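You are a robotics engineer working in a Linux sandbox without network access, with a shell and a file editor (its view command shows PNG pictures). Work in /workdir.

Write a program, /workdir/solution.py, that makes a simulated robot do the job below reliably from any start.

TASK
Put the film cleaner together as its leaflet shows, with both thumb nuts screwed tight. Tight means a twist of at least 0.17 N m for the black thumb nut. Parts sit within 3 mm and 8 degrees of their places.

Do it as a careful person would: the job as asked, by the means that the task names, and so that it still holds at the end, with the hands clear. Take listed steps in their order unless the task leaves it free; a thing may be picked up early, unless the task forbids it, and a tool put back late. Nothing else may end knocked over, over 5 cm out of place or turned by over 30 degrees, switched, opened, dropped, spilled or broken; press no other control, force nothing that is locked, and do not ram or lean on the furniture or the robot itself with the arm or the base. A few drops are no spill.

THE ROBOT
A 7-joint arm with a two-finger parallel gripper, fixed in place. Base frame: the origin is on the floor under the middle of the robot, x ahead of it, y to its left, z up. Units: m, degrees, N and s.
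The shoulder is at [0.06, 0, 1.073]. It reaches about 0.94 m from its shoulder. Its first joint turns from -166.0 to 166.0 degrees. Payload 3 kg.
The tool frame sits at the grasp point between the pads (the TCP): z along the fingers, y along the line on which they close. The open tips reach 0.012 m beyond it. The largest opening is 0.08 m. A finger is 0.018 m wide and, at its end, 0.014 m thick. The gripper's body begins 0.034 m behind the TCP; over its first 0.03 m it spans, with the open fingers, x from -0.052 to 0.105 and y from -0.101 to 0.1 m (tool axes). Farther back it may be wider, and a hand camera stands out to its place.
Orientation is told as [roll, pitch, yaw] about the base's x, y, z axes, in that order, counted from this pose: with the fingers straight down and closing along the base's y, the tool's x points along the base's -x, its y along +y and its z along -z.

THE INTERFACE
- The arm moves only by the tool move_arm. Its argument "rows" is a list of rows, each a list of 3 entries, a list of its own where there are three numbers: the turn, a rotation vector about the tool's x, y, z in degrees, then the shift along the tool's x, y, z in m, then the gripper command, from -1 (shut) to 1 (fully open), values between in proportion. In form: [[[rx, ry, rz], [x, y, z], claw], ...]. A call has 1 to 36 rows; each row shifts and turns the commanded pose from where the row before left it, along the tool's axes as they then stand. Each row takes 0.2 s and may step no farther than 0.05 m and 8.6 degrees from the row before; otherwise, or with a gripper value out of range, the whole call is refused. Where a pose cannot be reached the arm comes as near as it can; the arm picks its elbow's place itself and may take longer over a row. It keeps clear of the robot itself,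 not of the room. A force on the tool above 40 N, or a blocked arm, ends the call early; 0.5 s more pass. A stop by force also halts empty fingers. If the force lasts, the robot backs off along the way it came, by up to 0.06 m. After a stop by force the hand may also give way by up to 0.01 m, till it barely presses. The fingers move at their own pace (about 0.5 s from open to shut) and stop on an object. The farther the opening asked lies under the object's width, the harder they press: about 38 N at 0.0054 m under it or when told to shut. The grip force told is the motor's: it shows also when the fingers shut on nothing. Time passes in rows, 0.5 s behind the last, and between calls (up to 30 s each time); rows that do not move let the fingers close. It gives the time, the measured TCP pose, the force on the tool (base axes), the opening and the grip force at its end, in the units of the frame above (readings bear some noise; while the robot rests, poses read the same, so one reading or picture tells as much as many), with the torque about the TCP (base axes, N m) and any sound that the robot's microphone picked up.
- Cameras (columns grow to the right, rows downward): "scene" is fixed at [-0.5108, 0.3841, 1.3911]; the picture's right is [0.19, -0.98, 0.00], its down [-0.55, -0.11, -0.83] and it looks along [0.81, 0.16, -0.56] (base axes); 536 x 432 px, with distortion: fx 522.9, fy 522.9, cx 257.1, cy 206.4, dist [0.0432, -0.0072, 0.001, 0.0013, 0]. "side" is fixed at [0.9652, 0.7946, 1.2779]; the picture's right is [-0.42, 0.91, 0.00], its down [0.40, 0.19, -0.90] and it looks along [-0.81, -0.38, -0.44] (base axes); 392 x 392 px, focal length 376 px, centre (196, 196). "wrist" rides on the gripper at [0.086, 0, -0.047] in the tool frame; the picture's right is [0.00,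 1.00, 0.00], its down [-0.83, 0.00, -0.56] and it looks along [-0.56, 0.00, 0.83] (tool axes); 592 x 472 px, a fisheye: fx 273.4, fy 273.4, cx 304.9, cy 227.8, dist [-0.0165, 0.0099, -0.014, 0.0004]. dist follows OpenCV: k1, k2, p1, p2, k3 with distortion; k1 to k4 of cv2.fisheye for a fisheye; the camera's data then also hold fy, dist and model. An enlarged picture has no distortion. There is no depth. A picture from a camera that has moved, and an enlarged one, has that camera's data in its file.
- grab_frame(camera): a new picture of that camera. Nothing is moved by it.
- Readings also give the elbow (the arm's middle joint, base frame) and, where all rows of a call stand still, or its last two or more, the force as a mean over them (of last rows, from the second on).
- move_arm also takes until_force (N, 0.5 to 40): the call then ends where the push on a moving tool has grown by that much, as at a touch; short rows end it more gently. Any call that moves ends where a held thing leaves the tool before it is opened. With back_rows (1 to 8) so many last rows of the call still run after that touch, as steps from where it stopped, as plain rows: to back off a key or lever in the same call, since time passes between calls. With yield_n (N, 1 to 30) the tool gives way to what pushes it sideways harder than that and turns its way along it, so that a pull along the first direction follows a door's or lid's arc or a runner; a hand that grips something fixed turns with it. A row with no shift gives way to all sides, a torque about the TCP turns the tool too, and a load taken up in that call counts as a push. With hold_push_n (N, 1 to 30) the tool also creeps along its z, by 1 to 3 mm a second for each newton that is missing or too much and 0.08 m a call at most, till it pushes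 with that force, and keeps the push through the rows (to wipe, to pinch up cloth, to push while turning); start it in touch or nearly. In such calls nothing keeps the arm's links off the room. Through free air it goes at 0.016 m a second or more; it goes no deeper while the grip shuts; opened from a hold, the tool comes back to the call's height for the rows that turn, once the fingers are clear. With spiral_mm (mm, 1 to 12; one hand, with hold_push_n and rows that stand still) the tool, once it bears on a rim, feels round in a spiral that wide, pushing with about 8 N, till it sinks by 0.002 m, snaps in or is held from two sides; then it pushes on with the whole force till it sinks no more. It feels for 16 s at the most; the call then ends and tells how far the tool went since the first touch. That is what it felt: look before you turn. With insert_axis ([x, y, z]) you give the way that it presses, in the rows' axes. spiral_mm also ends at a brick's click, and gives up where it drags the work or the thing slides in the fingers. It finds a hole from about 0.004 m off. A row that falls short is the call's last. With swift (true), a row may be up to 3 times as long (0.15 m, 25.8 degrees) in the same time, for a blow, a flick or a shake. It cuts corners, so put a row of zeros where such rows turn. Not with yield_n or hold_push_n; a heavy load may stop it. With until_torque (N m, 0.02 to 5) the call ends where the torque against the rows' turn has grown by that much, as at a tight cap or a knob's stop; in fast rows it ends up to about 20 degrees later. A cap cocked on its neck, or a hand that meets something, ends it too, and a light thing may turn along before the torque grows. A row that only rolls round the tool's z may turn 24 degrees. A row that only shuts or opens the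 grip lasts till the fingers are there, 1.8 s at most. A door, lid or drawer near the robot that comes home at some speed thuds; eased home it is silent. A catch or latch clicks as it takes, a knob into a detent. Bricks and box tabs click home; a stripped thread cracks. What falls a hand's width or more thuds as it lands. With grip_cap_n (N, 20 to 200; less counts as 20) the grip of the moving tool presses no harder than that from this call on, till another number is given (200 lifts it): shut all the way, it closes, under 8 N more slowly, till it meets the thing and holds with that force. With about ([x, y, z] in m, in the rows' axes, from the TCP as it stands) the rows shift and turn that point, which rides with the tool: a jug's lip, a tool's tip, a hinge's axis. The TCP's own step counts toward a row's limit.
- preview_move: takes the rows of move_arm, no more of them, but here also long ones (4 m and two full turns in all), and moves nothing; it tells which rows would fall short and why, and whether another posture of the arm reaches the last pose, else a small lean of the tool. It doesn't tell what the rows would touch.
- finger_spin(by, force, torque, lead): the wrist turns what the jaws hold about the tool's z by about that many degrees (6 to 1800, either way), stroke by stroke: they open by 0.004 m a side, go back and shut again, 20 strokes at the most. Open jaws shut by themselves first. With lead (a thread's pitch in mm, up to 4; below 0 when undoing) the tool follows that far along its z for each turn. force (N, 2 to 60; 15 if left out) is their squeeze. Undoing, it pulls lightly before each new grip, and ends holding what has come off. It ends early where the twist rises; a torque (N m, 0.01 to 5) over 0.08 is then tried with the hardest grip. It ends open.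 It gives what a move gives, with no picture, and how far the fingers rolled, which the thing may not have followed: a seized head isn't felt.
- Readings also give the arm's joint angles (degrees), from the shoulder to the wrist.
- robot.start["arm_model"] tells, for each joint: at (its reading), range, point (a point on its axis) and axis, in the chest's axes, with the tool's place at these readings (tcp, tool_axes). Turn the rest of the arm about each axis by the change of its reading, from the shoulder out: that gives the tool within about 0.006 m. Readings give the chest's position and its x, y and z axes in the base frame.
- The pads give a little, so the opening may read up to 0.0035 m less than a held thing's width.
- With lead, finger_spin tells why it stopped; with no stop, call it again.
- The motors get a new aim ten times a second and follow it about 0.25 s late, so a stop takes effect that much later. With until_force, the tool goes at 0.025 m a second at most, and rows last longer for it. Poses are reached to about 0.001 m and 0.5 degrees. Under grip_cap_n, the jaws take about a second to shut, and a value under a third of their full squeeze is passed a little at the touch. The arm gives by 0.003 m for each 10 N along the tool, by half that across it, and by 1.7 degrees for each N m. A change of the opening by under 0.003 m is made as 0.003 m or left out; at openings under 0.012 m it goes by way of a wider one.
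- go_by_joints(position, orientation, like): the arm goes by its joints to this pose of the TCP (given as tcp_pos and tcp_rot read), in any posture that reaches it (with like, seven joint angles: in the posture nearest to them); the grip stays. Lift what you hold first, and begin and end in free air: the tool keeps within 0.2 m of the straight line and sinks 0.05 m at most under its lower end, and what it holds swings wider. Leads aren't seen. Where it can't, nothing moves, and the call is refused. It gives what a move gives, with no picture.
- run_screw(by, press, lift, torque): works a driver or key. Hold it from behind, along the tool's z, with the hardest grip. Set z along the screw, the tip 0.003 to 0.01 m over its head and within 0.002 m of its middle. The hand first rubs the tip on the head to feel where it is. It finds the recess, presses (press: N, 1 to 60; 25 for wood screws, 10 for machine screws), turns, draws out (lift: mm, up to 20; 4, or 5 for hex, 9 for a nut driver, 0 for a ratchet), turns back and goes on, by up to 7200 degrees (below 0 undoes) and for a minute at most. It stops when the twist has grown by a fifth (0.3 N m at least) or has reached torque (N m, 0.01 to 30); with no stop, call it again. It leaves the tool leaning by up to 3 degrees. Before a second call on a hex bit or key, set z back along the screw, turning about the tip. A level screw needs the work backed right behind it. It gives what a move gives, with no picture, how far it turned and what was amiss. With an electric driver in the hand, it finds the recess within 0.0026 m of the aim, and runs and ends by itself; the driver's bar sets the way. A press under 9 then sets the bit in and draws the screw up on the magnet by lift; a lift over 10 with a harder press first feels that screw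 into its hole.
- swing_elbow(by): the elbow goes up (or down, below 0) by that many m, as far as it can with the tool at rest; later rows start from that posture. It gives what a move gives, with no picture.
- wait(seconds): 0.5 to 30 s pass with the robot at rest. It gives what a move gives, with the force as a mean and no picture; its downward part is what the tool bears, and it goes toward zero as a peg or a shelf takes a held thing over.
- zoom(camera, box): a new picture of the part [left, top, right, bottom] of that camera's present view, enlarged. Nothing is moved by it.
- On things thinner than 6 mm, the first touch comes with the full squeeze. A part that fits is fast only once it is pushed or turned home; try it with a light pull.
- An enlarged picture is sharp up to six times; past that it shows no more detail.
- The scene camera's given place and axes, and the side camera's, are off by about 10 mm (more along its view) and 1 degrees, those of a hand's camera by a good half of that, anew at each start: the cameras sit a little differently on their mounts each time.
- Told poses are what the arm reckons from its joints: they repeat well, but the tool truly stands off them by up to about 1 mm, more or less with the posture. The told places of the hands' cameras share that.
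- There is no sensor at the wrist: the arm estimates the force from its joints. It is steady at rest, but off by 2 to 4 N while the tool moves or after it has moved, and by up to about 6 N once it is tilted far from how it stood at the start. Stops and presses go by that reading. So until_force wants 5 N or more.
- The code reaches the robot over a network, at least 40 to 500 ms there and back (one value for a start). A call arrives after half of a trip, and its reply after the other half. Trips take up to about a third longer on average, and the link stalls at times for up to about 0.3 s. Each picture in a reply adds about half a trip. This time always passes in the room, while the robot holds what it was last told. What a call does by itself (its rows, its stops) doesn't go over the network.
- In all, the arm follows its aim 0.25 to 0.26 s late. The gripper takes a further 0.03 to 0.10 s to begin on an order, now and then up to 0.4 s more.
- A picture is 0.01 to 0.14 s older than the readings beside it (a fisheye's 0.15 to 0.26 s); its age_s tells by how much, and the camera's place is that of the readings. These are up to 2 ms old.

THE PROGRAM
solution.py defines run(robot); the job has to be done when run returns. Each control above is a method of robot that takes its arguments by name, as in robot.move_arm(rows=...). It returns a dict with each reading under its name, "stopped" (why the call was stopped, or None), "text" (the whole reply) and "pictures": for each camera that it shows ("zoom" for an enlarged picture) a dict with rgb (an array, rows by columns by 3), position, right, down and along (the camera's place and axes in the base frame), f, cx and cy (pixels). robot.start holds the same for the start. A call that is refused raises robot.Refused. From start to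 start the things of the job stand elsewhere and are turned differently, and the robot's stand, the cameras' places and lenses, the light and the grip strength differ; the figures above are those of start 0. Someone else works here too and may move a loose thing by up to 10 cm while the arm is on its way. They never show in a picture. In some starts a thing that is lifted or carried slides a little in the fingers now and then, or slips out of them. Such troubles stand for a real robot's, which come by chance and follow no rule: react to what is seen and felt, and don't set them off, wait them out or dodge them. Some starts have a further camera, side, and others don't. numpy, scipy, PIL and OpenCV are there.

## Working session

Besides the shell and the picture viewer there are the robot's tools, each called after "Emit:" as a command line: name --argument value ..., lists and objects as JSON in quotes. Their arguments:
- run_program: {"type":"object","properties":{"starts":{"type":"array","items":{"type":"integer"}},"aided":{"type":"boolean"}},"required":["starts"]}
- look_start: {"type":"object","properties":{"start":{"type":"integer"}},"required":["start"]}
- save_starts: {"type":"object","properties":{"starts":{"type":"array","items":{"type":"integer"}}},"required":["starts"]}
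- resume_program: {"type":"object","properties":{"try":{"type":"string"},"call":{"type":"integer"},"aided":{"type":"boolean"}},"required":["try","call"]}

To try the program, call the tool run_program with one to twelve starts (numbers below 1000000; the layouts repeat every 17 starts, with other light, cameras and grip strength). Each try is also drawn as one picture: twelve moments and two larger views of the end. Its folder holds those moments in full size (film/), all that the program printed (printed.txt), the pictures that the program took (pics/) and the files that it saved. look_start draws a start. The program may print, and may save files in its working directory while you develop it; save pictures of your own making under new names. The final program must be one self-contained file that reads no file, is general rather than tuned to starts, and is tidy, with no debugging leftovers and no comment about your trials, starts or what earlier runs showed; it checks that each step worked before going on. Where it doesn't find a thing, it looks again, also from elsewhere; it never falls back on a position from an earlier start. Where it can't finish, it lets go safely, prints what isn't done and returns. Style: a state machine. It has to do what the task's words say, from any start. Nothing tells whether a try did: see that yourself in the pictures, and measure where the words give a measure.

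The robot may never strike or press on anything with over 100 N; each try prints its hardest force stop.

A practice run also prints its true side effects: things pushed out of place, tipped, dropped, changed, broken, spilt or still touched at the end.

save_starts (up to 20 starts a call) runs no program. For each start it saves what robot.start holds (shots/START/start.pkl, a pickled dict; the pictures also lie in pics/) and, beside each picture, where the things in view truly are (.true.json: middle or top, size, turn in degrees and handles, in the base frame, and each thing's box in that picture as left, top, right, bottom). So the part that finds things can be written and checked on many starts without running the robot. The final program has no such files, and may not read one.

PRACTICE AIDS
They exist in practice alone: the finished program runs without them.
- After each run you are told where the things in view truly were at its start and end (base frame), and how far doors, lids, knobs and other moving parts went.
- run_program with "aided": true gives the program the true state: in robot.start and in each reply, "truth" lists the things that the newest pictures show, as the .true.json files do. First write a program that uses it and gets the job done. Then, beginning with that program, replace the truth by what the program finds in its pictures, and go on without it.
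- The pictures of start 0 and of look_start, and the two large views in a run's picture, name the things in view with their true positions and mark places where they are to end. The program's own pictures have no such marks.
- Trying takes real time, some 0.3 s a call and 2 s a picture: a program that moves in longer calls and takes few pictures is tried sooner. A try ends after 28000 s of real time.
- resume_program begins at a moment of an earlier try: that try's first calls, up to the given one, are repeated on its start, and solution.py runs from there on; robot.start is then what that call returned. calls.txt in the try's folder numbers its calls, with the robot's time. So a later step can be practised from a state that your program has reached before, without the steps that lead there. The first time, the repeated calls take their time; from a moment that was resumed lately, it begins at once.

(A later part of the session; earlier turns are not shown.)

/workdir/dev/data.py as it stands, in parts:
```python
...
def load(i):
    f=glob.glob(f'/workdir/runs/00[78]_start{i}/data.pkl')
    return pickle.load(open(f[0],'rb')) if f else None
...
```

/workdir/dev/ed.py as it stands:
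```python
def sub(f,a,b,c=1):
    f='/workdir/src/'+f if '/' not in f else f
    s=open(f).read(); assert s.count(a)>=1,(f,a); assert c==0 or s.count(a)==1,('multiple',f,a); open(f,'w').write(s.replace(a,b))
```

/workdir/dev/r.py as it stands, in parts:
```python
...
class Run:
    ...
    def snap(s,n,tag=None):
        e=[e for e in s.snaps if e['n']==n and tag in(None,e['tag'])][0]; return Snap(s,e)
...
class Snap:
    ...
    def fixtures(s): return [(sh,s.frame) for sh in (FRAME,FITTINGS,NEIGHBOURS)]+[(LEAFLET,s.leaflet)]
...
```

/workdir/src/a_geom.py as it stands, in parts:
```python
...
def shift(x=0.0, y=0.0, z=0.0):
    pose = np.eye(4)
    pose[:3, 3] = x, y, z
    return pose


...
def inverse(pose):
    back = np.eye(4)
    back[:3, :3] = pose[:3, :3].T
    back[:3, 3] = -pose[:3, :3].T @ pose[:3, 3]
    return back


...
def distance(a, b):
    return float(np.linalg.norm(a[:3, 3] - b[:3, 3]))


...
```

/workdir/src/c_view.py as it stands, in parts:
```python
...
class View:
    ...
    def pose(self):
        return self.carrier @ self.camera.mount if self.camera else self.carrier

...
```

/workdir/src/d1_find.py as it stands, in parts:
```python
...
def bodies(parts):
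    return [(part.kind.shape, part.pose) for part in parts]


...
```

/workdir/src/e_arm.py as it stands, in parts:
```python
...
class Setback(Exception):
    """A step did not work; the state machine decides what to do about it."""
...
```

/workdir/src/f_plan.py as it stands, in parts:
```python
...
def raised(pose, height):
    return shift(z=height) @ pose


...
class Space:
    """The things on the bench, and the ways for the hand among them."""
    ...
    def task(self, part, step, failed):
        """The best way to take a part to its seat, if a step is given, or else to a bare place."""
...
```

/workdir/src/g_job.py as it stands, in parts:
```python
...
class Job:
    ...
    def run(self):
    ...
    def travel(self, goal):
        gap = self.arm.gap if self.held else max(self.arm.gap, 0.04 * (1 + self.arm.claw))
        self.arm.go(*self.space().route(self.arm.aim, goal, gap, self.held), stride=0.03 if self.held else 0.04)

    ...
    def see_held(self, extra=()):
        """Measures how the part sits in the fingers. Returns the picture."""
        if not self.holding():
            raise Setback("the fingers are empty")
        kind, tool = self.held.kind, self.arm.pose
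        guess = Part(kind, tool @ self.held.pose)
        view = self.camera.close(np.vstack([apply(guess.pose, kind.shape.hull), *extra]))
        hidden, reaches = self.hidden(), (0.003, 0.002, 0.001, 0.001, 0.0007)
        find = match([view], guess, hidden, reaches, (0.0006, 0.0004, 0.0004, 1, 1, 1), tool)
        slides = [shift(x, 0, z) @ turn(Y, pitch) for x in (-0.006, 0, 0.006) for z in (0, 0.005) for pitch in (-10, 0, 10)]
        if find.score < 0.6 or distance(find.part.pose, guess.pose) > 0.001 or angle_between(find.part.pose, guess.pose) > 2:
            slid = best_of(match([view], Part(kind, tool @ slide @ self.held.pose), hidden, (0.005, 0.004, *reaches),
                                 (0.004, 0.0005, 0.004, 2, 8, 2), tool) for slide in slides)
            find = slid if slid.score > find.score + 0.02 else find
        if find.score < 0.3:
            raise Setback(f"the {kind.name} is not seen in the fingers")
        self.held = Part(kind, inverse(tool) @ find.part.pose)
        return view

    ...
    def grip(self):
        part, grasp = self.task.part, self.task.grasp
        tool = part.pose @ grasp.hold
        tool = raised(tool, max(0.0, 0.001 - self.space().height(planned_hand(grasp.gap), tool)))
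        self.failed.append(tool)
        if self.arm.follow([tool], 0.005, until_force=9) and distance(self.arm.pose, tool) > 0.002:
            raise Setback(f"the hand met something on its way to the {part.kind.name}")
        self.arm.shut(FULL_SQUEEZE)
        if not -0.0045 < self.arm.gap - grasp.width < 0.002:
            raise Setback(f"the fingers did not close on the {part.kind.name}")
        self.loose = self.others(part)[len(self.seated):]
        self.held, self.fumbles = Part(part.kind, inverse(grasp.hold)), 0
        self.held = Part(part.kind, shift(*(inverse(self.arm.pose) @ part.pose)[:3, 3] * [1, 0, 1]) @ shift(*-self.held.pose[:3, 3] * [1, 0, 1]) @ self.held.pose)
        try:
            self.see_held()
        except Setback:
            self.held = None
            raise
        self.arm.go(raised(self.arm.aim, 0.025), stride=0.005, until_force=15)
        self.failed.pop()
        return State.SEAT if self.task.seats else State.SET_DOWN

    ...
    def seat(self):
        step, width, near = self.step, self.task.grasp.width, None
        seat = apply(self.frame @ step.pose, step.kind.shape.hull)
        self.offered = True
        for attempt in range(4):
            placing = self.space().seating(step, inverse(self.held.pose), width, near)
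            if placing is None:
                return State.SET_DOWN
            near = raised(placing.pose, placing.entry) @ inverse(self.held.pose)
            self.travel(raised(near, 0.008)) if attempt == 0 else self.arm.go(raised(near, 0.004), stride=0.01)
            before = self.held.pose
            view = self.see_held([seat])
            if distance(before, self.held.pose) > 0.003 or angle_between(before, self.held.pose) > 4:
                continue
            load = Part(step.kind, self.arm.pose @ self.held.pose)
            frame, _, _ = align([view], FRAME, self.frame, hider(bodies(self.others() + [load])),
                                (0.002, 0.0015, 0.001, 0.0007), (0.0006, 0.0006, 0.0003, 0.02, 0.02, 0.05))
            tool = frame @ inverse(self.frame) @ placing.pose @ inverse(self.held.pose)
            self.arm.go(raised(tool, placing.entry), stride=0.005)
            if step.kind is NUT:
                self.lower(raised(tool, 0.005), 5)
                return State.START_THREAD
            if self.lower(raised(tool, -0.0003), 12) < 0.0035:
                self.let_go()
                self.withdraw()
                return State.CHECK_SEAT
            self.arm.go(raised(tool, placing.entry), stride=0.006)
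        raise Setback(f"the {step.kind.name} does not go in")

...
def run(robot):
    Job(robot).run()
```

View /workdir/pics/a.png

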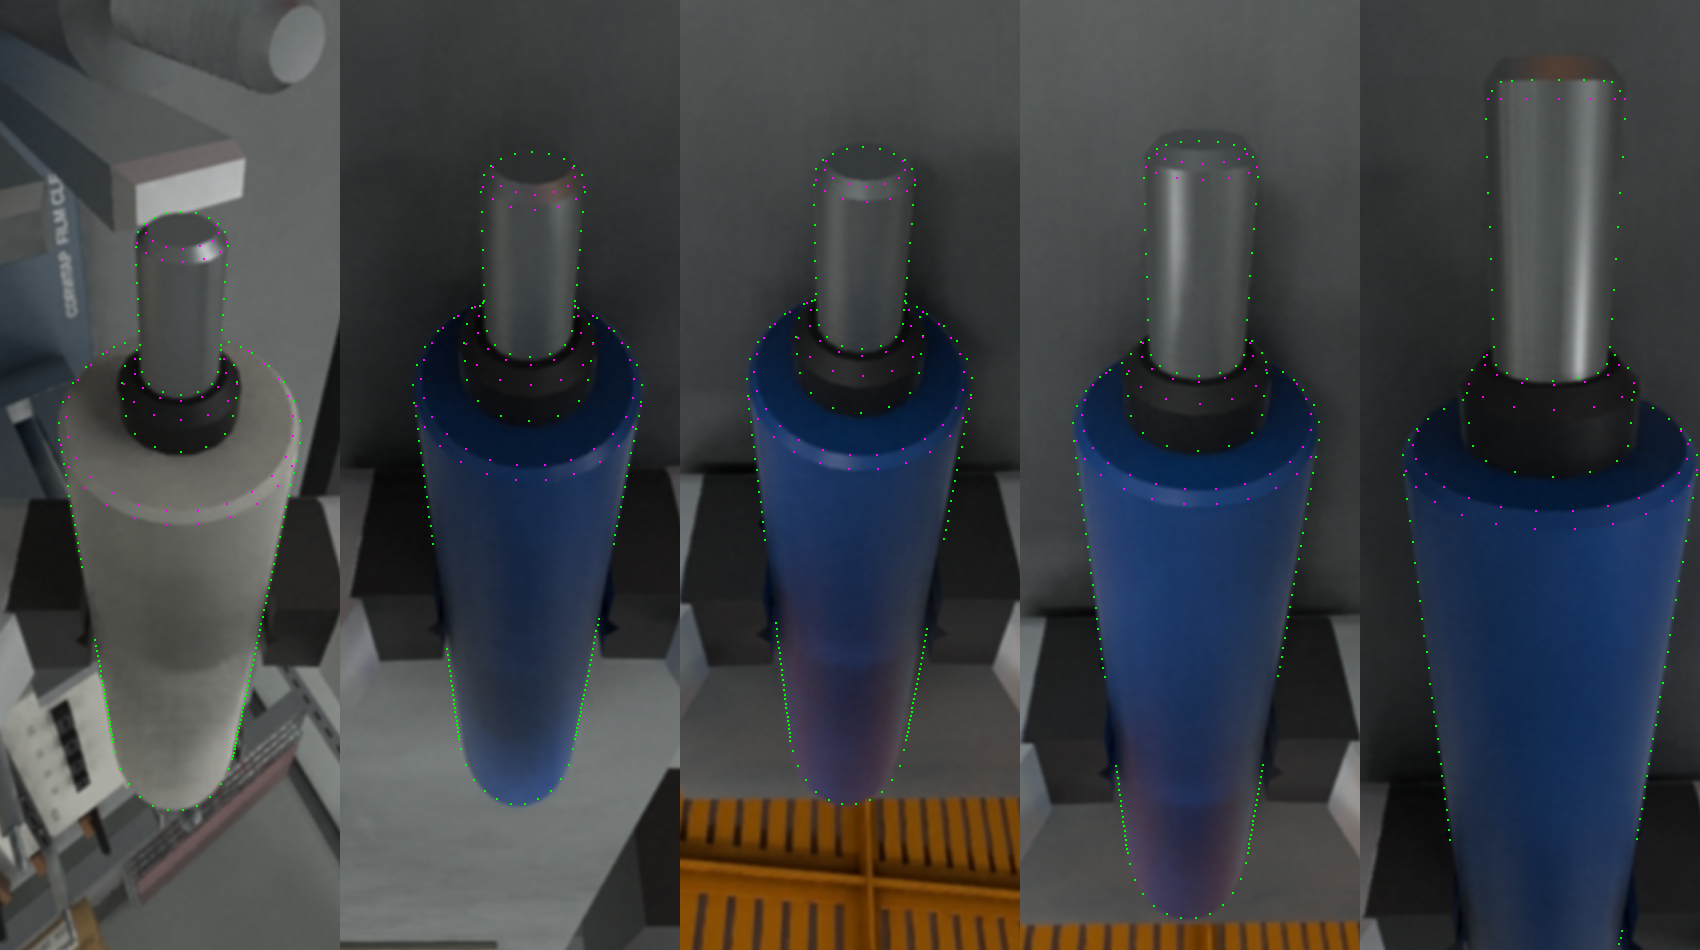

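```bash
cd /workdir; python3 - <<'EOF'
exec(open('dev/ed.py').read())
sub('g_job.py','''        self.held = Part(part.kind, shift(*(inverse(self.arm.pose) @ part.pose)[:3, 3] * [1, 0, 1]) @ shift(*-self.held.pose[:3, 3] * [1, 0, 1]) @ self.held.pose)
''','')
sub('g_job.py','(0.0006, 0.0004, 0.0004, 1, 1, 1), tool)','(0.001, 0.001, 0.001, 1.5, 1.5, 1.5), tool)')
sub('g_job.py','(0.004, 0.0005, 0.004, 2, 8, 2), tool)','(0.004, 0.001, 0.004, 2, 8, 2), tool)')
sub('g_job.py','distance(find.part.pose, guess.pose) > 0.001 or','distance(find.part.pose, guess.pose) > 0.002 or')
sub('g_job.py','''        if find.score < 0.3:
            raise Setback(f"the {kind.name} is not seen in''','''        if find.score < 0.2:
            raise Setback(f"the {kind.name} is not seen in''')
sub('g_job.py','''            self.travel(raised(near, 0.008)) if attempt == 0 else self.arm.go(raised(near, 0.004), stride=0.01)
''','''            if attempt == 0:
                self.travel(raised(near, 0.008))
            else:
                self.arm.go(raised(near, 0.004), stride=0.01)
''')
EOF
cat dev/t_plan.py; cat > /tmp/p.py <<'EOF'
exec(open('/workdir/dev/r.py').read())
import cProfile,pstats
R=Run('015'); s=R.snap(62)
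st=pickle.load(open('/workdir/shots/1/start.pkl','rb'))
class Rb: start=st
arm=Arm(Rb)
p=s.parts[0]
sp=Space(arm,s.frame,s.fixtures()+bodies(s.seated+s.parts[1:]))
print(len(sp.points))
cProfile.run('t=sp.task(p,STEPS[1],[])','/tmp/prof'); print(t.cost)
pstats.Stats('/tmp/prof').sort_stats('cumtime').print_stats(14)
EOF
OMP_NUM_THREADS=1 OPENBLAS_NUM_THREADS=1 python3 /tmp/p.py | cut -c1-150
```

```text
exec(open('/workdir/dev/w.py').read())
for i in map(int,sys.argv[1:]):
    class R: start=load(i)['start']
    a=Arm(R); F,parts,leaf=world(i); fixed=[(FRAME,F),(FITTINGS,F),(NEIGHBOURS,F),(LEAFLET,leaf)]
    print('== layout',i)
    for n,step in enumerate(STEPS):
        t0=time.time(); res=[]
        for p in [p for p in parts if p.kind is step.kind]:
            sp=Space(a,F,fixed+[(q.kind.shape,q.pose) for q in parts if q is not p])
            t=sp.task(p,step,[])
            if t: res.append((t,sp))
            else: print('  NO TASK',p.kind.name,apply(inverse(F),p.pose[:3,3]))
        if not res: print(n,'FAIL'); continue
        t,sp=min(res,key=lambda r:r[0].cost); p,g=t.part,t.grasp
        pl=sp.seating(step,g.hold,g.width) if t.seats else sp.setting_down(p.kind,g.hold,g.width,0)
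        parts=[q for q in parts if q is not p]; fixed.append((step.kind.shape,F@step.pose)); t1=time.time()
        rt=sp.route(raised(p.pose@g.hold,.02),raised(pl.pose@g.hold,pl.entry),g.width,Part(p.kind,inverse(g.hold)))
        print(n,step.kind.colour,t.seats,f'c={t.cost:.1f} +{(g.gap-g.width)*1000:.0f}',(g.hold[:3,3]*1000).round(),desc(F,p.pose@g.hold),'| put',desc(F,pl.pose@g.hold),f'lev {rt[1][2,3]-.74:.2f} {t1-t0:.1f}s {time.time()-t1:.1f}s')
22537
0.8629754001024336
Tue Dec 29 12:34:07 2026    /tmp/prof

         385058 function calls (384204 primitive calls) in 2.202 seconds

   Ordered by: cumulative time
   List reduced from 203 to 14 due to restriction <14>

   ncalls  tottime  percall  cumtime  percall filename:lineno(function)
        1    0.000    0.000    2.202    2.202 {built-in method builtins.exec}
        1    0.000    0.000    2.202    2.202 <string>:1(<module>)
        1    0.000    0.000    2.202    2.202 /workdir/src/f_plan.py:241(task)
        1    0.000    0.000    2.121    2.121 /workdir/src/f_plan.py:245(cheapest)
    855/1    0.000    0.000    2.121    2.121 {built-in method builtins.min}
        7    0.000    0.000    2.121    0.303 /workdir/src/f_plan.py:248(<genexpr>)
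        7    0.000    0.000    2.121    0.303 /workdir/src/f_plan.py:247(<genexpr>)
        6    0.000    0.000    1.995    0.333 /workdir/src/f_plan.py:252(<lambda>)
        6    0.010    0.002    1.995    0.333 /workdir/src/f_plan.py:185(seating)
     2248    0.014    0.000    1.815    0.001 /workdir/src/f_plan.py:108(hand_room)
     2248    0.556    0.000    1.722    0.001 /workdir/src/f_plan.py:93(room)
     2164    0.234    0.000    0.716    0.000 /workdir/src/a_geom.py:198(depth)
     6384    0.444    0.000    0.446    0.000 /workdir/src/a_geom.py:50(apply)
     2164    0.396    0.000    0.396    0.000 {method 'reduceat' of 'numpy.ufunc' objects}
```

Emit:
run_program --starts '[1,7]' --aided true

```text
start 1: the program ran to its end; ended at 1251 s after 420 calls; force stops 0; side effects: none; picture: runs/016_start1/film.png
truly, at the start (base frame, m): white adhesive roll middle [0.51, 0.451, 0.762], turned 0.0 degrees; blue tacky roll middle [0.569, 0.294, 0.751], turned 1.0 degrees; blue tacky roll middle [0.231, 0.546, 0.751], turned -37.0 degrees; white adhesive roll middle [0.398, 0.594, 0.753], turned -134.0 degrees; red pressure block middle [0.422, 0.504, 0.752], turned -171.0 degrees; red pressure block middle [0.651, 0.594, 0.752], turned 108.0 degrees; yellow bridge middle [0.234, 0.582, 0.744], turned 145.0 degrees; black thumb nut middle [0.513, 0.604, 0.747], turned -78.0 degrees; black thumb nut middle [0.414, 0.362, 0.747], turned 135.0 degrees
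truly, at the end (base frame, m): white adhesive roll middle [0.3, 0.46, 0.77], turned 0.0 degrees; blue tacky roll middle [0.299, 0.46, 0.794], turned 0.0 degrees; blue tacky roll middle [0.3, 0.46, 0.816], turned 0.0 degrees; white adhesive roll middle [0.299, 0.46, 0.84], turned -180.0 degrees; red pressure block middle [0.238, 0.459, 0.856], turned -179.0 degrees; red pressure block middle [0.363, 0.461, 0.856], turned 1.0 degrees; yellow bridge middle [0.301, 0.46, 0.873], turned 180.0 degrees; black thumb nut middle [0.212, 0.46, 0.885], turned 73.0 degrees; black thumb nut middle [0.388, 0.46, 0.885], turned 139.0 degrees; green driver card middle [0.078, 0.471, 0.766], turned 0.0 degrees; green driver card middle [0.078, 0.505, 0.766], turned 0.0 degrees; purple blade fuse middle [0.065, 0.382, 0.755], turned 0.0 degrees; purple blade fuse middle [0.065, 0.416, 0.755], turned 0.0 degrees; purple blade fuse middle [0.065, 0.348, 0.755], turned 0.0 degrees; film cleaner leaflet middle [0.38, 0.769, 0.873], turned 0.0 degrees; purple blade fuse middle [0.065, 0.314, 0.755], turned 0.0 degrees
plan: there is no way to take the blue roll
grip: the hand met something on its way to the bridge
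Not confirmed at the last look: step 3, the blue roll.
The film cleaner is put together, and both thumb nuts are tight.

start 7: the program ran to its end; ended at 1271 s after 465 calls; force stops 0; side effects: none; picture: runs/016_start7/film.png
truly, at the start (base frame, m): white adhesive roll middle [0.336, 0.31, 0.753], turned 21.0 degrees; blue tacky roll middle [0.439, 0.69, 0.751], turned 7.0 degrees; blue tacky roll middle [0.43, 0.631, 0.751], turned 4.0 degrees; white adhesive roll middle [0.023, 0.614, 0.753], turned -76.0 degrees; red pressure block middle [0.13, 0.657, 0.752], turned 39.0 degrees; red pressure block middle [0.423, 0.393, 0.752], turned 168.0 degrees; yellow bridge middle [0.269, 0.459, 0.744], turned 85.0 degrees; black thumb nut middle [0.487, 0.448, 0.747], turned -36.0 degrees; black thumb nut middle [0.341, 0.425, 0.747], turned 178.0 degrees
truly, at the end (base frame, m): white adhesive roll middle [0.15, 0.51, 0.77], turned 0.0 degrees; blue tacky roll middle [0.151, 0.51, 0.816], turned 0.0 degrees; blue tacky roll middle [0.151, 0.51, 0.794], turned 0.0 degrees; white adhesive roll middle [0.151, 0.51, 0.84], turned 0.0 degrees; red pressure block middle [0.088, 0.509, 0.856], turned -180.0 degrees; red pressure block middle [0.212, 0.511, 0.856], turned 0.0 degrees; yellow bridge middle [0.15, 0.51, 0.873], turned 180.0 degrees; black thumb nut middle [0.062, 0.51, 0.885], turned 86.0 degrees; black thumb nut middle [0.238, 0.51, 0.885], turned 155.0 degrees; blue pattern card middle [-0.072, 0.589, 0.766], turned 0.0 degrees; green driver card middle [-0.072, 0.555, 0.766], turned 0.0 degrees; green driver card middle [-0.072, 0.521, 0.766], turned 0.0 degrees; green driver card middle [-0.072, 0.623, 0.766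], turned 0.0 degrees; green driver card middle [-0.072, 0.657, 0.766], turned 0.0 degrees; purple blade fuse middle [-0.085, 0.466, 0.755], turned 0.0 degrees; purple blade fuse middle [-0.085, 0.432, 0.755], turned 0.0 degrees
grip: the hand met something on its way to the blue roll
seat: the arm stopped: stopped in row 5: the held thing left the tool; the commanded pose is now the measured one
check seat: the blue roll is not in its place
seat: the arm stopped: stopped in row 5: the held thing left the tool; the commanded pose is now the measured one
check seat: the white roll is not in its place
Not confirmed at the last look: step 3, the blue roll.
The film cleaner is put together, and both thumb nuts are tight.
```

```bash
cd /workdir; cut -c1-200 runs/016_start1/log.txt | sed -n 24,260p | grep -v '\] [A-Z_]* [0-9]$'
```

```text
[ 53    90]   seat white 0.74 off [-1.0  0.3 -0.0] askew 0.4 ERR [-0.7  1.0  0.7] dyaw 0.3 ttilt 0
[ 62   107]   found 8 in 4 views 2.8s: blue [ 269 -166   11] | blue [-69  86  11] | white [ 99 134  13] | yellow [-66 122   4] | red [353 133  13] | red [124  43  13] | black [214 144   8] | black [11
[ 62   107]   task blue seats=True cost 0.9 play 16 w 22 hold [-12.0   0.0   2.7] tool [ 257.4 -165.9   14.3] z[ -5.3   0.2 -99.9] cam -180 12.1s
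[ 67   130]   near 0.78 moved [-0.2  0.4  0.4] 1.2 ERR [0.1 1.2 0.3] dyaw 0.2 ttilt 6
[ 67   130]   near 0.87 moved [0.0 0.4 1.2] 2.8 ERR [0.3 1.2 1.1] dyaw 0.3 ttilt 6
[ 71   135]   held 0.24/0.33 n19 moved [-1.7  0.1  1.7] rot [ 0.0 -1.2  0.2] gap 0.0199 ERR [ 1.6  1.1 -0.5] dyaw 0.0 ttilt 6
[ 74   144]   held 0.48/0.48 n19 moved [-0.1 -0.8 -0.3] rot [-0.0 -0.0  0.1] gap 0.0199 ERR [1.2 1.8 0.5] dyaw 0.0 ttilt 24
[ 74   144]   frame 0.82 [-0.7  0.3  0.3] rot [ 0.0 -0.0 -0.0]
[ 77   151]   lowered, -0.0 above; err [ 0.7  1.2 -0.0] [ 0.0 -0.0  0.2] F [ 0.6 -0.7 -1.3] [-14.4  -1.3  61.3] z[ -2.1  50.0 -86.6] cam -179
[ 86   166]   frame 0.87 [-0.1  0.2 -1.4] rot [-0.0 -0.0  0.0]
[ 86   166]   seat blue 0.91 off [-1.5 -0.3  0.4] askew 0.1 ERR [-0.9  0.1 -0.2] dyaw 0.0 ttilt 32
[ 95   181]   found 7 in 4 views 2.9s: blue [-69  86  11] | white [ 99 134  13] | yellow [-66 122   3] | red [353 133  13] | red [123  44  12] | black [215 144   8] | black [114 -98   7]
[ 95   181]   !! Setback('there is no way to take the blue roll')
[105   218]   found 7 in 4 views 2.4s: blue [-68  86  11] | white [ 99 134  13] | yellow [-66 122   4] | red [353 133  13] | red [125  44  12] | black [215 144   8] | black [114 -98   7]
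[105   218]   task blue seats=True cost 4.6 play 9 w 22 hold [-19.7   1.4   7.7] tool [-53.8  73.4  19.4] z[ 49.9 -19.4 -84.4] cam -43 6.8s
[110   233]   near 0.91 moved [-1.5 -0.6  0.7] 0.4 ERR [-1.2 -0.1  0.9] dyaw -0.5 ttilt 6
[110   233]   near 0.91 moved [-1.3 -0.6  0.4] 0.9 ERR [-1.0 -0.0  0.5] dyaw -0.4 ttilt 6
[114   238]   held 0.44/0.72 n19 moved [-1.7  1.6  6.6] rot [ 0.1  2.4 -0.1] gap 0.0203 ERR [-1.0  0.8 -5.1] dyaw -0.5 ttilt 5
[117   245]   held 0.81/0.81 n1 moved [-0.5 -0.5 -0.4] rot [-0.2 -0.6  0.3] gap 0.0203 ERR [-1.5 -0.3 -4.0] dyaw -0.3 ttilt 15
[117   245]   frame 0.77 [-0.1 -0.2  0.2] rot [ 0.0  0.0 -0.0]
[120   251]   lowered, -0.5 above; err [-0.7  0.4 -0.5] [ 0.2 -0.0  0.2] F [ 1.2 -1.4 -0.5] [18.8  1.0 90.7] z[ 47.3   0.2 -88.1] cam 0
[129   266]   frame 0.89 [-0.5  0.4 -0.2] rot [-0.0 -0.1 -0.0]
[129   266]   seat blue 0.65 off [-0.3 -0.2 -1.1] askew 0.2 ERR [-1.2  0.3 -0.5] dyaw -0.1 ttilt 4
[138   282]   found 6 in 4 views 1.9s: white [ 99 134  13] | yellow [-66 122   4] | red [353 133  14] | red [123  43  12] | black [214 144   8] | black [114 -98   7]
[138   282]   task white seats=True cost 0.2 play 16 w 26 hold [12.0  0.0  2.7] tool [107.2 142.9  15.9] z[   0.6    0.6 -100.0] cam 46 1.4s
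[143   292]   near 0.87 moved [ 0.3 -0.3  0.8] 0.3 ERR [0.7 0.4 0.7] dyaw -0.1 ttilt 6
[143   292]   near 0.86 moved [ 0.3 -0.4  0.9] 0.2 ERR [0.7 0.3 0.8] dyaw -0.1 ttilt 6
[147   297]   held 0.76/0.76 n1 moved [ 0.1  0.9 -0.4] rot [ 0.0 -0.2  0.2] gap 0.025 ERR [0.7 0.0 0.6] dyaw -0.1 ttilt 5
[150   303]   held 0.56/0.57 n19 moved [0.8 0.3 0.6] rot [ 0.0 -0.1  0.1] gap 0.025 ERR [-0.3  0.0  0.5] dyaw 0.2 ttilt 5
[150   303]   frame 0.82 [ 0.3 -0.1  0.1] rot [ 0.0 -0.0 -0.0]
[153   309]   lowered, -0.1 above; err [-0.6  0.0 -0.1] [ 0.1 -0.2 -0.1] F [ 0.9 -0.6 -0.3] [ 11.5   1.2 103.8] z[   0.5    0.0 -100.0] cam 0
[162   324]   frame 0.86 [0.7 0.5 0.0] rot [ 0.0 -0.1 -0.1]
[162   324]   seat white 0.76 off [-0.7  0.8 -0.0] askew 0.3 ERR [0.7 1.5 0.8] dyaw 0.2 ttilt 7
[171   340]   found 5 in 4 views 1.2s: yellow [-66 122   3] | red [353 133  13] | red [123  44  12] | black [215 144   7] | black [114 -98   7]
[175   351]   lie 0.66 rank 0 [352.7 132.9  13.2] yaw 107.7 xz 1.0 tilt 2.0 ERR [ 1.2 -0.4  1.1] dyaw -0.2 ttilt 0 1.5s
[179   364]   lie 0.69 rank 0 [122.8  44.1  12.0] yaw -170.7 xz -0.4 tilt 2.3 ERR [ 0.5  0.4 -0.2] dyaw 0.3 ttilt 0 1.4s
[179   364]   task red seats=True cost 1.1 play 16 w 22 hold [-0.4  0.0 15.7] tool [123.2  43.5  27.6] z[-15.4   1.5 -98.8] cam 10 0.8s
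[184   377]   near 0.79 moved [-0.8 -0.2 -0.0] 1.5 ERR [-0.3  0.3 -0.3] dyaw -1.0 ttilt 0
[184   377]   near 0.81 moved [-0.6 -0.3  0.2] 2.2 ERR [-0.1  0.1 -0.0] dyaw -1.6 ttilt 0
[188   382]   held 0.05/0.63 n19 moved [ 0.7  1.1 -1.7] rot [-0.3 -2.9  0.7] gap 0.0211 ERR [ 0.2  0.3 -0.2] dyaw -0.8 ttilt 1
[191   388]   held 0.73/0.73 n1 moved [-0.4  0.2  0.2] rot [-0.4  1.1  0.2] gap 0.0211 ERR [-0.5  0.5  0.6] dyaw -0.9 ttilt 2
[191   388]   frame 0.95 [0.2 0.0 0.1] rot [ 0.0  0.0 -0.0]
[194   393]   lowered, 0.3 above; err [-0.6 -0.2  0.3] [ 0.2  0.0 -0.1] F [0.0 0.1 1.2] [-62.4   1.1 131.0] z[-12.6   1.1 -99.2] cam 1
[203   404]   frame 0.76 [ 0.7  0.6 -0.1] rot [-0.0  0.0 -0.0]
[203   404]   seat red 0.73 off [ 0.2 -0.7 -0.1] askew 2.0 ERR [0.7 1.0 0.7] dyaw -0.8 ttilt 3
[212   416]   found 4 in 4 views 1.3s: yellow [-66 122   7] | red [353 134  14] | black [214 145   8] | black [114 -97   8]
[216   428]   lie 0.68 rank 0 [351.6 134.2  13.9] yaw 107.9 xz 1.2 tilt 1.8 ERR [0.2 0.9 1.7] dyaw 0.0 ttilt 0 1.5s
[216   428]   task red seats=True cost 1.4 play 16 w 22 hold [-1.3  0.0 12.3] tool [351.8 132.6  26.2] z[-13.9  49.9 -85.5] cam 109 0.2s
[221   439]   near 0.80 moved [0.4 0.3 0.1] 0.4 ERR [0.5 1.2 1.8] dyaw 0.4 ttilt 0
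[221   439]   near 0.79 moved [0.5 0.0 0.2] 0.8 ERR [0.6 0.9 1.8] dyaw 0.5 ttilt 0
[225   444]   held 0.43/0.73 n19 moved [-1.5  0.6  1.8] rot [-1.1 -2.4  0.7] gap 0.0215 ERR [0.1 0.5 2.2] dyaw -0.6 ttilt 4
[229   457]   held 0.68/0.68 n1 moved [0.4 0.9 0.6] rot [-0.4  0.3  0.3] gap 0.0215 ERR [-1.8  0.7 -0.5] dyaw -1.5 ttilt 3
[229   457]   frame 0.85 [-0.5  0.3  0.1] rot [ 0.0 -0.0 -0.0]
[232   462]    > move_arm {'until_force': 12} stopped in row 5: the force on the tool changed by as much as was asked; the commanded pose now lies on the row's line, as far along as the tool got None 
[232   462]   lowered, 10.2 above; err [-1.6 -3.1 10.2] [0.1 0.0 0.1] F [ 1.4 -1.7 -0.3] [ 59.4   1.4 131.7] z[ 53.0   2.5 -84.7] cam 1
[235   465]   held 0.69/0.69 n1 moved [ 0.0  0.1 -0.0] rot [-0.2  0.3  0.1] gap 0.0215 ERR [-1.0  0.8 -0.8] dyaw -1.1 ttilt 3
[235   465]   frame 0.87 [-0.3  0.2  0.1] rot [ 0.0 -0.0 -0.0]
[238   469]   lowered, 0.1 above; err [0.4 0.5 0.1] [-0.0 -0.0  0.3] F [ 0.4 -1.3 -1.6] [ 59.7   1.4 131.7] z[ 52.5   2.9 -85.0] cam 1
[247   485]   frame 0.77 [ 0.2  0.7 -0.2] rot [-0.0  0.0  0.0]
[247   485]   seat red 0.75 off [ 0.6  0.8 -0.5] askew 4.1 ERR [-0.5  0.9  0.1] dyaw -0.0 ttilt 5
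[256   497]   found 3 in 4 views 1.1s: yellow [-66 122   3] | black [214 144   8] | black [114 -98   7]
[256   497]   task yellow seats=True cost 2.2 play 5 w 26 hold [-14.4   0.0  10.6] tool [-53.9 114.3  14.1] z[ 16.4 -13.3 -97.8] cam -35 0.7s
[261   504]   near 0.95 moved [-0.1 -0.7  0.8] 0.4 ERR [-30.4   3.9   0.0] dyaw 1.2 ttilt 0
[261   504]   near 0.35 moved [-0.1 -0.7  0.8] 0.4 ERR [-30.4   3.9   0.0] dyaw 1.2 ttilt 0
[262   507]    > move_arm {'until_force': 9} stopped in row 11: the force on the tool changed by as much as was asked; the commanded pose now lies on the row's line, as far along as the tool got None 
[262   507]   !! Setback('the hand met something on its way to the bridge')
[273   525]   found 3 in 4 views 1.1s: yellow [-35 118   4] | black [214 144   8] | black [114 -98   7]
[273   525]   task yellow seats=True cost 1.7 play 16 w 26 hold [-14.2   0.0  10.6] tool [-23.4 110.3  14.4] z[ 24.4 -19.1 -95.1] cam -36 0.7s
[278   531]   near 0.96 moved [-0.2 -0.2  0.6] 0.4 ERR [0.4 0.4 0.3] dyaw 0.3 ttilt 0
[278   531]   near 0.91 moved [-0.5 -0.5  0.1] 0.6 ERR [ 0.1  0.2 -0.2] dyaw 0.4 ttilt 0
[282   537]   held 0.99/0.99 n1 moved [-1.5  1.2 -0.4] rot [-0.0  0.6  0.2] gap 0.0253 ERR [-0.1  0.1  0.3] dyaw 0.3 ttilt 0
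[285   543]   held 0.94/0.94 n1 moved [-0.6  0.1 -0.2] rot [ 0.0 -0.0  0.1] gap 0.0253 ERR [0.4 0.3 0.5] dyaw -0.2 ttilt 0
[285   543]   frame 0.76 [-0.0  0.0  0.0] rot [-0.0 -0.0  0.0]
[288   548]   lowered, 0.6 above; err [ 0.6 -0.2  0.6] [ 0.1 -0.0  0.4] F [ 0.4 -2.1  5.9] [ 16.4   1.3 144.3] z[ 29.9   0.0 -95.4] cam 0
[297   565]   frame 0.81 [0.8 0.6 0.4] rot [-0.0 -0.1 -0.2]
[297   565]   seat yellow 0.94 off [0.3 1.2 0.1] askew 0.9 ERR [-0.3  2.0  1.3] dyaw -0.2 ttilt 0
[306   581]   found 2 in 4 views 0.6s: black [214 145   8] | black [115 -97   9]
[310   592]   lie 0.61 rank 0 [213.0 145.3   8.9] yaw 11.7 xz 0.3 tilt 0.4 ERR [-0.4  1.8  1.7] dyaw -0.3 ttilt 0 0.9s
[314   605]   lie 0.78 rank 0 [114.0 -97.4   7.6] yaw 13.7 xz 0.4 tilt 0.5 ERR [-0.1  0.9  0.4] dyaw -1.2 ttilt 0 0.8s
[314   605]   task black seats=True cost 0.1 play 16 w 23 hold [0.0 0.0 8.7] tool [213.0 145.3  17.6] z[   0.5    0.5 -100.0] cam -123 0.8s
[319   613]   near 0.86 moved [-0.1 -0.4  0.3] 0.1 ERR [-0.5  1.4  2.0] dyaw -0.2 ttilt 0
[319   613]   near 0.85 moved [-0.3 -0.2  0.2] 0.2 ERR [-0.7  1.6  1.9] dyaw -0.4 ttilt 0
[323   618]   held 0.39/0.40 n19 moved [-0.4 -0.3 -0.7] rot [ 0.1  0.3 -0.0] gap 0.0231 ERR [-1.4  0.2  0.8] dyaw -0.4 ttilt 0
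[326   625]   held 0.61/0.61 n1 moved [ 0.2  0.6 -0.2] rot [ 0.2  0.0 -0.0] gap 0.0231 ERR [-1.1 -0.1  1.3] dyaw 0.1 ttilt 0
[326   625]   frame 0.57 [-0.2 -0.0  0.0] rot [ 0.0 -0.0  0.0]
[329   630]    > move_arm {'until_force': 5} stopped in row 3: the force on the tool changed by as much as was asked; the commanded pose now lies on the row's line, as far along as the tool got None  
[329   630]   lowered, 2.1 above; err [-0.3 -0.3  2.1] [ 0.1 -0.0  0.1] F [-1.6 -0.4  1.5] [-87.8  -0.2 158.3] z[  -0.5    0.4 -100.0] cam -75
[330   643]    > move_arm {'hold_push_n': 6, 'spiral_mm': 2} stopped in row 6: it sank and bears again, or is held from two sides; the commanded pose is now the measured one None  F [0.2, -0.5, 1.4] g
[332   653]    > move_arm {'hold_push_n': 5, 'about': [np.float64(-0.00023045227197543428), np.float64(0.00032703282984930526), 0.0]} stopped in row 25: the arm was blocked (arm near the robot's body)
[337   694]    > finger_spin {'by': 360, 'force': 20, 'torque': 0.25, 'lead': 1.0} None None 360.0 F [-0.3, -1.2, 0.9] gap 0.0352 tcp [-88.8   1.6 158.1]
[338   741]    > finger_spin {'by': 360, 'force': 20, 'torque': 0.25, 'lead': 1.0} None None 360.0 F [0.9, 0.0, 0.9] gap 0.0364 tcp [-88.6   0.9 156.8]
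[339   773]    > finger_spin {'by': 360, 'force': 20, 'torque': 0.25, 'lead': 1.0} None None 360.0 F [-0.4, -0.7, 1.0] gap 0.0372 tcp [-88.4   1.1 155.8]
[340   814]    > finger_spin {'by': 360, 'force': 20, 'torque': 0.25, 'lead': 1.0} None None 360.0 F [0.6, 0.9, -0.3] gap 0.0363 tcp [-88.5   1.0 155.0]
[341   856]    > finger_spin {'by': 360, 'force': 20, 'torque': 0.25, 'lead': 1.0} None None 360.0 F [-0.6, -0.6, -0.2] gap 0.0372 tcp [-87.9   0.7 154.4]
[342   897]    > finger_spin {'by': 360, 'force': 20, 'torque': 0.25, 'lead': 1.0} the twist at the wrist rose to the torque asked for None 234.0 F [-0.1, 0.3, 0.2] gap 0.0369 tcp [-88.2   0.9 153.9]
[343   908]    > finger_spin {'by': 360, 'force': 20, 'torque': 0.25, 'lead': 1.0} the twist at the wrist rose to the torque asked for None 1.0 F [-1.3, -0.7, -0.5] gap 0.0349 tcp [-88.2   0.9 153.9]
[351   919]   frame 0.88 [-0.6 -0.0 -0.1] rot [ 0.0 -0.0 -0.0]
[351   919]   seat black 0.69 off [-0.3 -0.2 -0.4] askew 0.6 ERR [-1.2 -0.2 -0.2] dyaw -8.0 ttilt 0
[360   937]   found 1 in 4 views 0.5s: black [115 -97   9]
[364   952]   lie 0.65 rank 0 [113.9 -97.5   8.0] yaw 7.8 xz 0.1 tilt 0.2 ERR [-0.2  0.9  0.8] dyaw -7.1 ttilt 0 1.0s
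[364   952]   task black seats=True cost 0.0 play 16 w 23 hold [0.0 0.0 8.7] tool [113.9 -97.5  16.7] z[   0.2    0.3 -100.0] cam -97 0.4s
[369   960]   near 0.94 moved [-0.4  0.4  0.2] 1.8 ERR [-0.6  1.2  1.0] dyaw -5.2 ttilt 0
[369   960]   near 0.92 moved [-0.6  0.2  0.5] 2.2 ERR [-0.8  1.1  1.3] dyaw -4.9 ttilt 0
[373   965]   held 0.44/0.55 n19 moved [ 2.1  0.1 -1.3] rot [ 0.1  0.0 -0.1] gap 0.0229 ERR [-0.9 -0.2  0.9] dyaw -4.8 ttilt 0
[376   970]   held 0.71/0.71 n1 moved [-0.3  0.3  0.4] rot [ 0.0  0.5 -0.0] gap 0.0229 ERR [-0.4 -0.3  1.5] dyaw -4.9 ttilt 0
[376   970]   frame 0.89 [-0.5  0.1  0.1] rot [-0.0 -0.0  0.0]
[379   975]    > move_arm {'until_force': 5} stopped in row 4: the force on the tool changed by as much as was asked; the commanded pose now lies on the row's line, as far along as the tool got None  
[379   975]   lowered, 5.0 above; err [ 0.3 -0.1  5.0] [-0.1 -0.5 -0.1] F [-0.3 -1.3  0.1] [ 87.5   1.9 158.4] z[  -0.4    0.8 -100.0] cam -75
[380   980]    > move_arm {'hold_push_n': 6, 'spiral_mm': 2} stopped in row 6: it sank and bears again, or is held from two sides; the commanded pose is now the measured one None  F [1.3, -1.0, 1.3] g
[387  1020]    > finger_spin {'by': 360, 'force': 20, 'torque': 0.25, 'lead': 1.0} None None 360.0 F [0.3, -0.7, -1.2] gap 0.0348 tcp [ 87.5   1.0 154.1]
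[388  1047]    > finger_spin {'by': 360, 'force': 20, 'torque': 0.25, 'lead': 1.0} None None 360.0 F [-0.3, -1.6, -0.3] gap 0.0348 tcp [ 87.9   0.7 152.9]
[389  1073]    > finger_spin {'by': 360, 'force': 20, 'torque': 0.25, 'lead': 1.0} None None 360.0 F [-0.2, -1.9, 0.5] gap 0.0348 tcp [ 87.6   0.8 151.3]
[397  1092]   frame 0.87 [ 0.0  1.0 -0.2] rot [ 0.1 -0.0 -0.2]
[397  1092]   seat black 0.58 off [ 0.1 -0.2  2.4] askew 0.1 ERR [-0.2  0.7  0.5] dyaw 1.5 ttilt 0
[401  1122]    > finger_spin {'by': 360, 'force': 20, 'torque': 0.25, 'lead': 1.0} None None 360.0 F [1.0, -1.1, 0.0] gap 0.0358 tcp [ 87.6   0.9 153.7]
[402  1149]    > finger_spin {'by': 360, 'force': 20, 'torque': 0.25, 'lead': 1.0} None None 360.0 F [-0.8, -2.4, 0.0] gap 0.0349 tcp [ 86.4   1.6 152.4]
[403  1172]    > finger_spin {'by': 360, 'force': 20, 'torque': 0.25, 'lead': 1.0} the twist at the wrist rose to the torque asked for None 129.0 F [1.3, -1.0, 0.4] gap 0.0351 tcp [ 87.6   0.9 151.9]
[404  1208]    > finger_spin {'by': 360, 'force': 20, 'torque': 0.25, 'lead': 1.0} the twist at the wrist rose to the torque asked for None 152.0 F [-0.6, -0.9, -0.5] gap 0.0349 tcp [ 87.9   1.6 151.6
[413  1227]   frame 0.85 [-0.1  0.2  0.1] rot [-0.0 -0.0  0.0]
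[413  1227]   seat black 0.57 off [-0.1 -0.2 -0.1] askew 0.3 ERR [-0.4  0.4  0.3] dyaw 4.2 ttilt 0
[420  1251]   frame 0.84 [0.4 0.5 0.6] rot [ 0.1 -0.0 -0.1]
[420  1251]   seat white 0.81 off [ 0.1  0.6 -1.1] askew 0.1 ERR [0.2 1.3 0.3] dyaw 0.0 ttilt 3
[420  1251]   frame 0.84 [0.4 0.5 0.6] rot [ 0.1 -0.0 -0.1]
[420  1251]   seat blue 0.87 off [-1.3  0.4 -0.6] askew 0.2 ERR [-0.2  1.0  0.9] dyaw -0.0 ttilt 30
[420  1251]   frame 0.84 [0.4 0.5 0.6] rot [ 0.1 -0.0 -0.1]
[420  1251]   seat blue 0.13 off [-0.5 -0.1 -1.5] askew 0.5 ERR [-0.4  0.6 -0.0] dyaw 0.5 ttilt 4
[420  1251]   frame 0.84 [0.4 0.5 0.6] rot [ 0.1 -0.0 -0.1]
[420  1251]   seat white 0.52 off [-0.8  0.1 -1.0] askew 0.3 ERR [0.3 0.7 0.5] dyaw 0.2 ttilt 7
[420  1251]   frame 0.84 [0.4 0.5 0.6] rot [ 0.1 -0.0 -0.1]
[420  1251]   seat red 0.48 off [ 0.2 -1.0 -0.3] askew 1.3 ERR [0.3 0.6 1.1] dyaw 0.1 ttilt 2
[420  1251]   frame 0.84 [0.4 0.5 0.6] rot [ 0.1 -0.0 -0.1]
[420  1251]   seat red 0.42 off [0.9 0.9 0.8] askew 1.7 ERR [0.0 0.5 2.2] dyaw -0.8 ttilt 5
[420  1251]   frame 0.84 [0.4 0.5 0.6] rot [ 0.1 -0.0 -0.1]
[420  1251]   seat yellow 0.88 off [ 0.5  0.5 -0.4] askew 0.5 ERR [-0.4  1.1  1.0] dyaw -0.2 ttilt 0
[420  1251]   frame 0.84 [0.4 0.5 0.6] rot [ 0.1 -0.0 -0.1]
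[420  1251]   seat black 0.63 off [-0.3  0.0 -0.4] askew 0.4 ERR [-0.2  0.5  0.5] dyaw 0.6 ttilt 0
[420  1251]   frame 0.84 [0.4 0.5 0.6] rot [ 0.1 -0.0 -0.1]
[420  1251]   seat black 0.55 off [-0.0 -0.0  0.1] askew 0.5 ERR [0.1 0.6 1.1] dyaw 9.1 ttilt 0
[420  1251] END cpu 103
```

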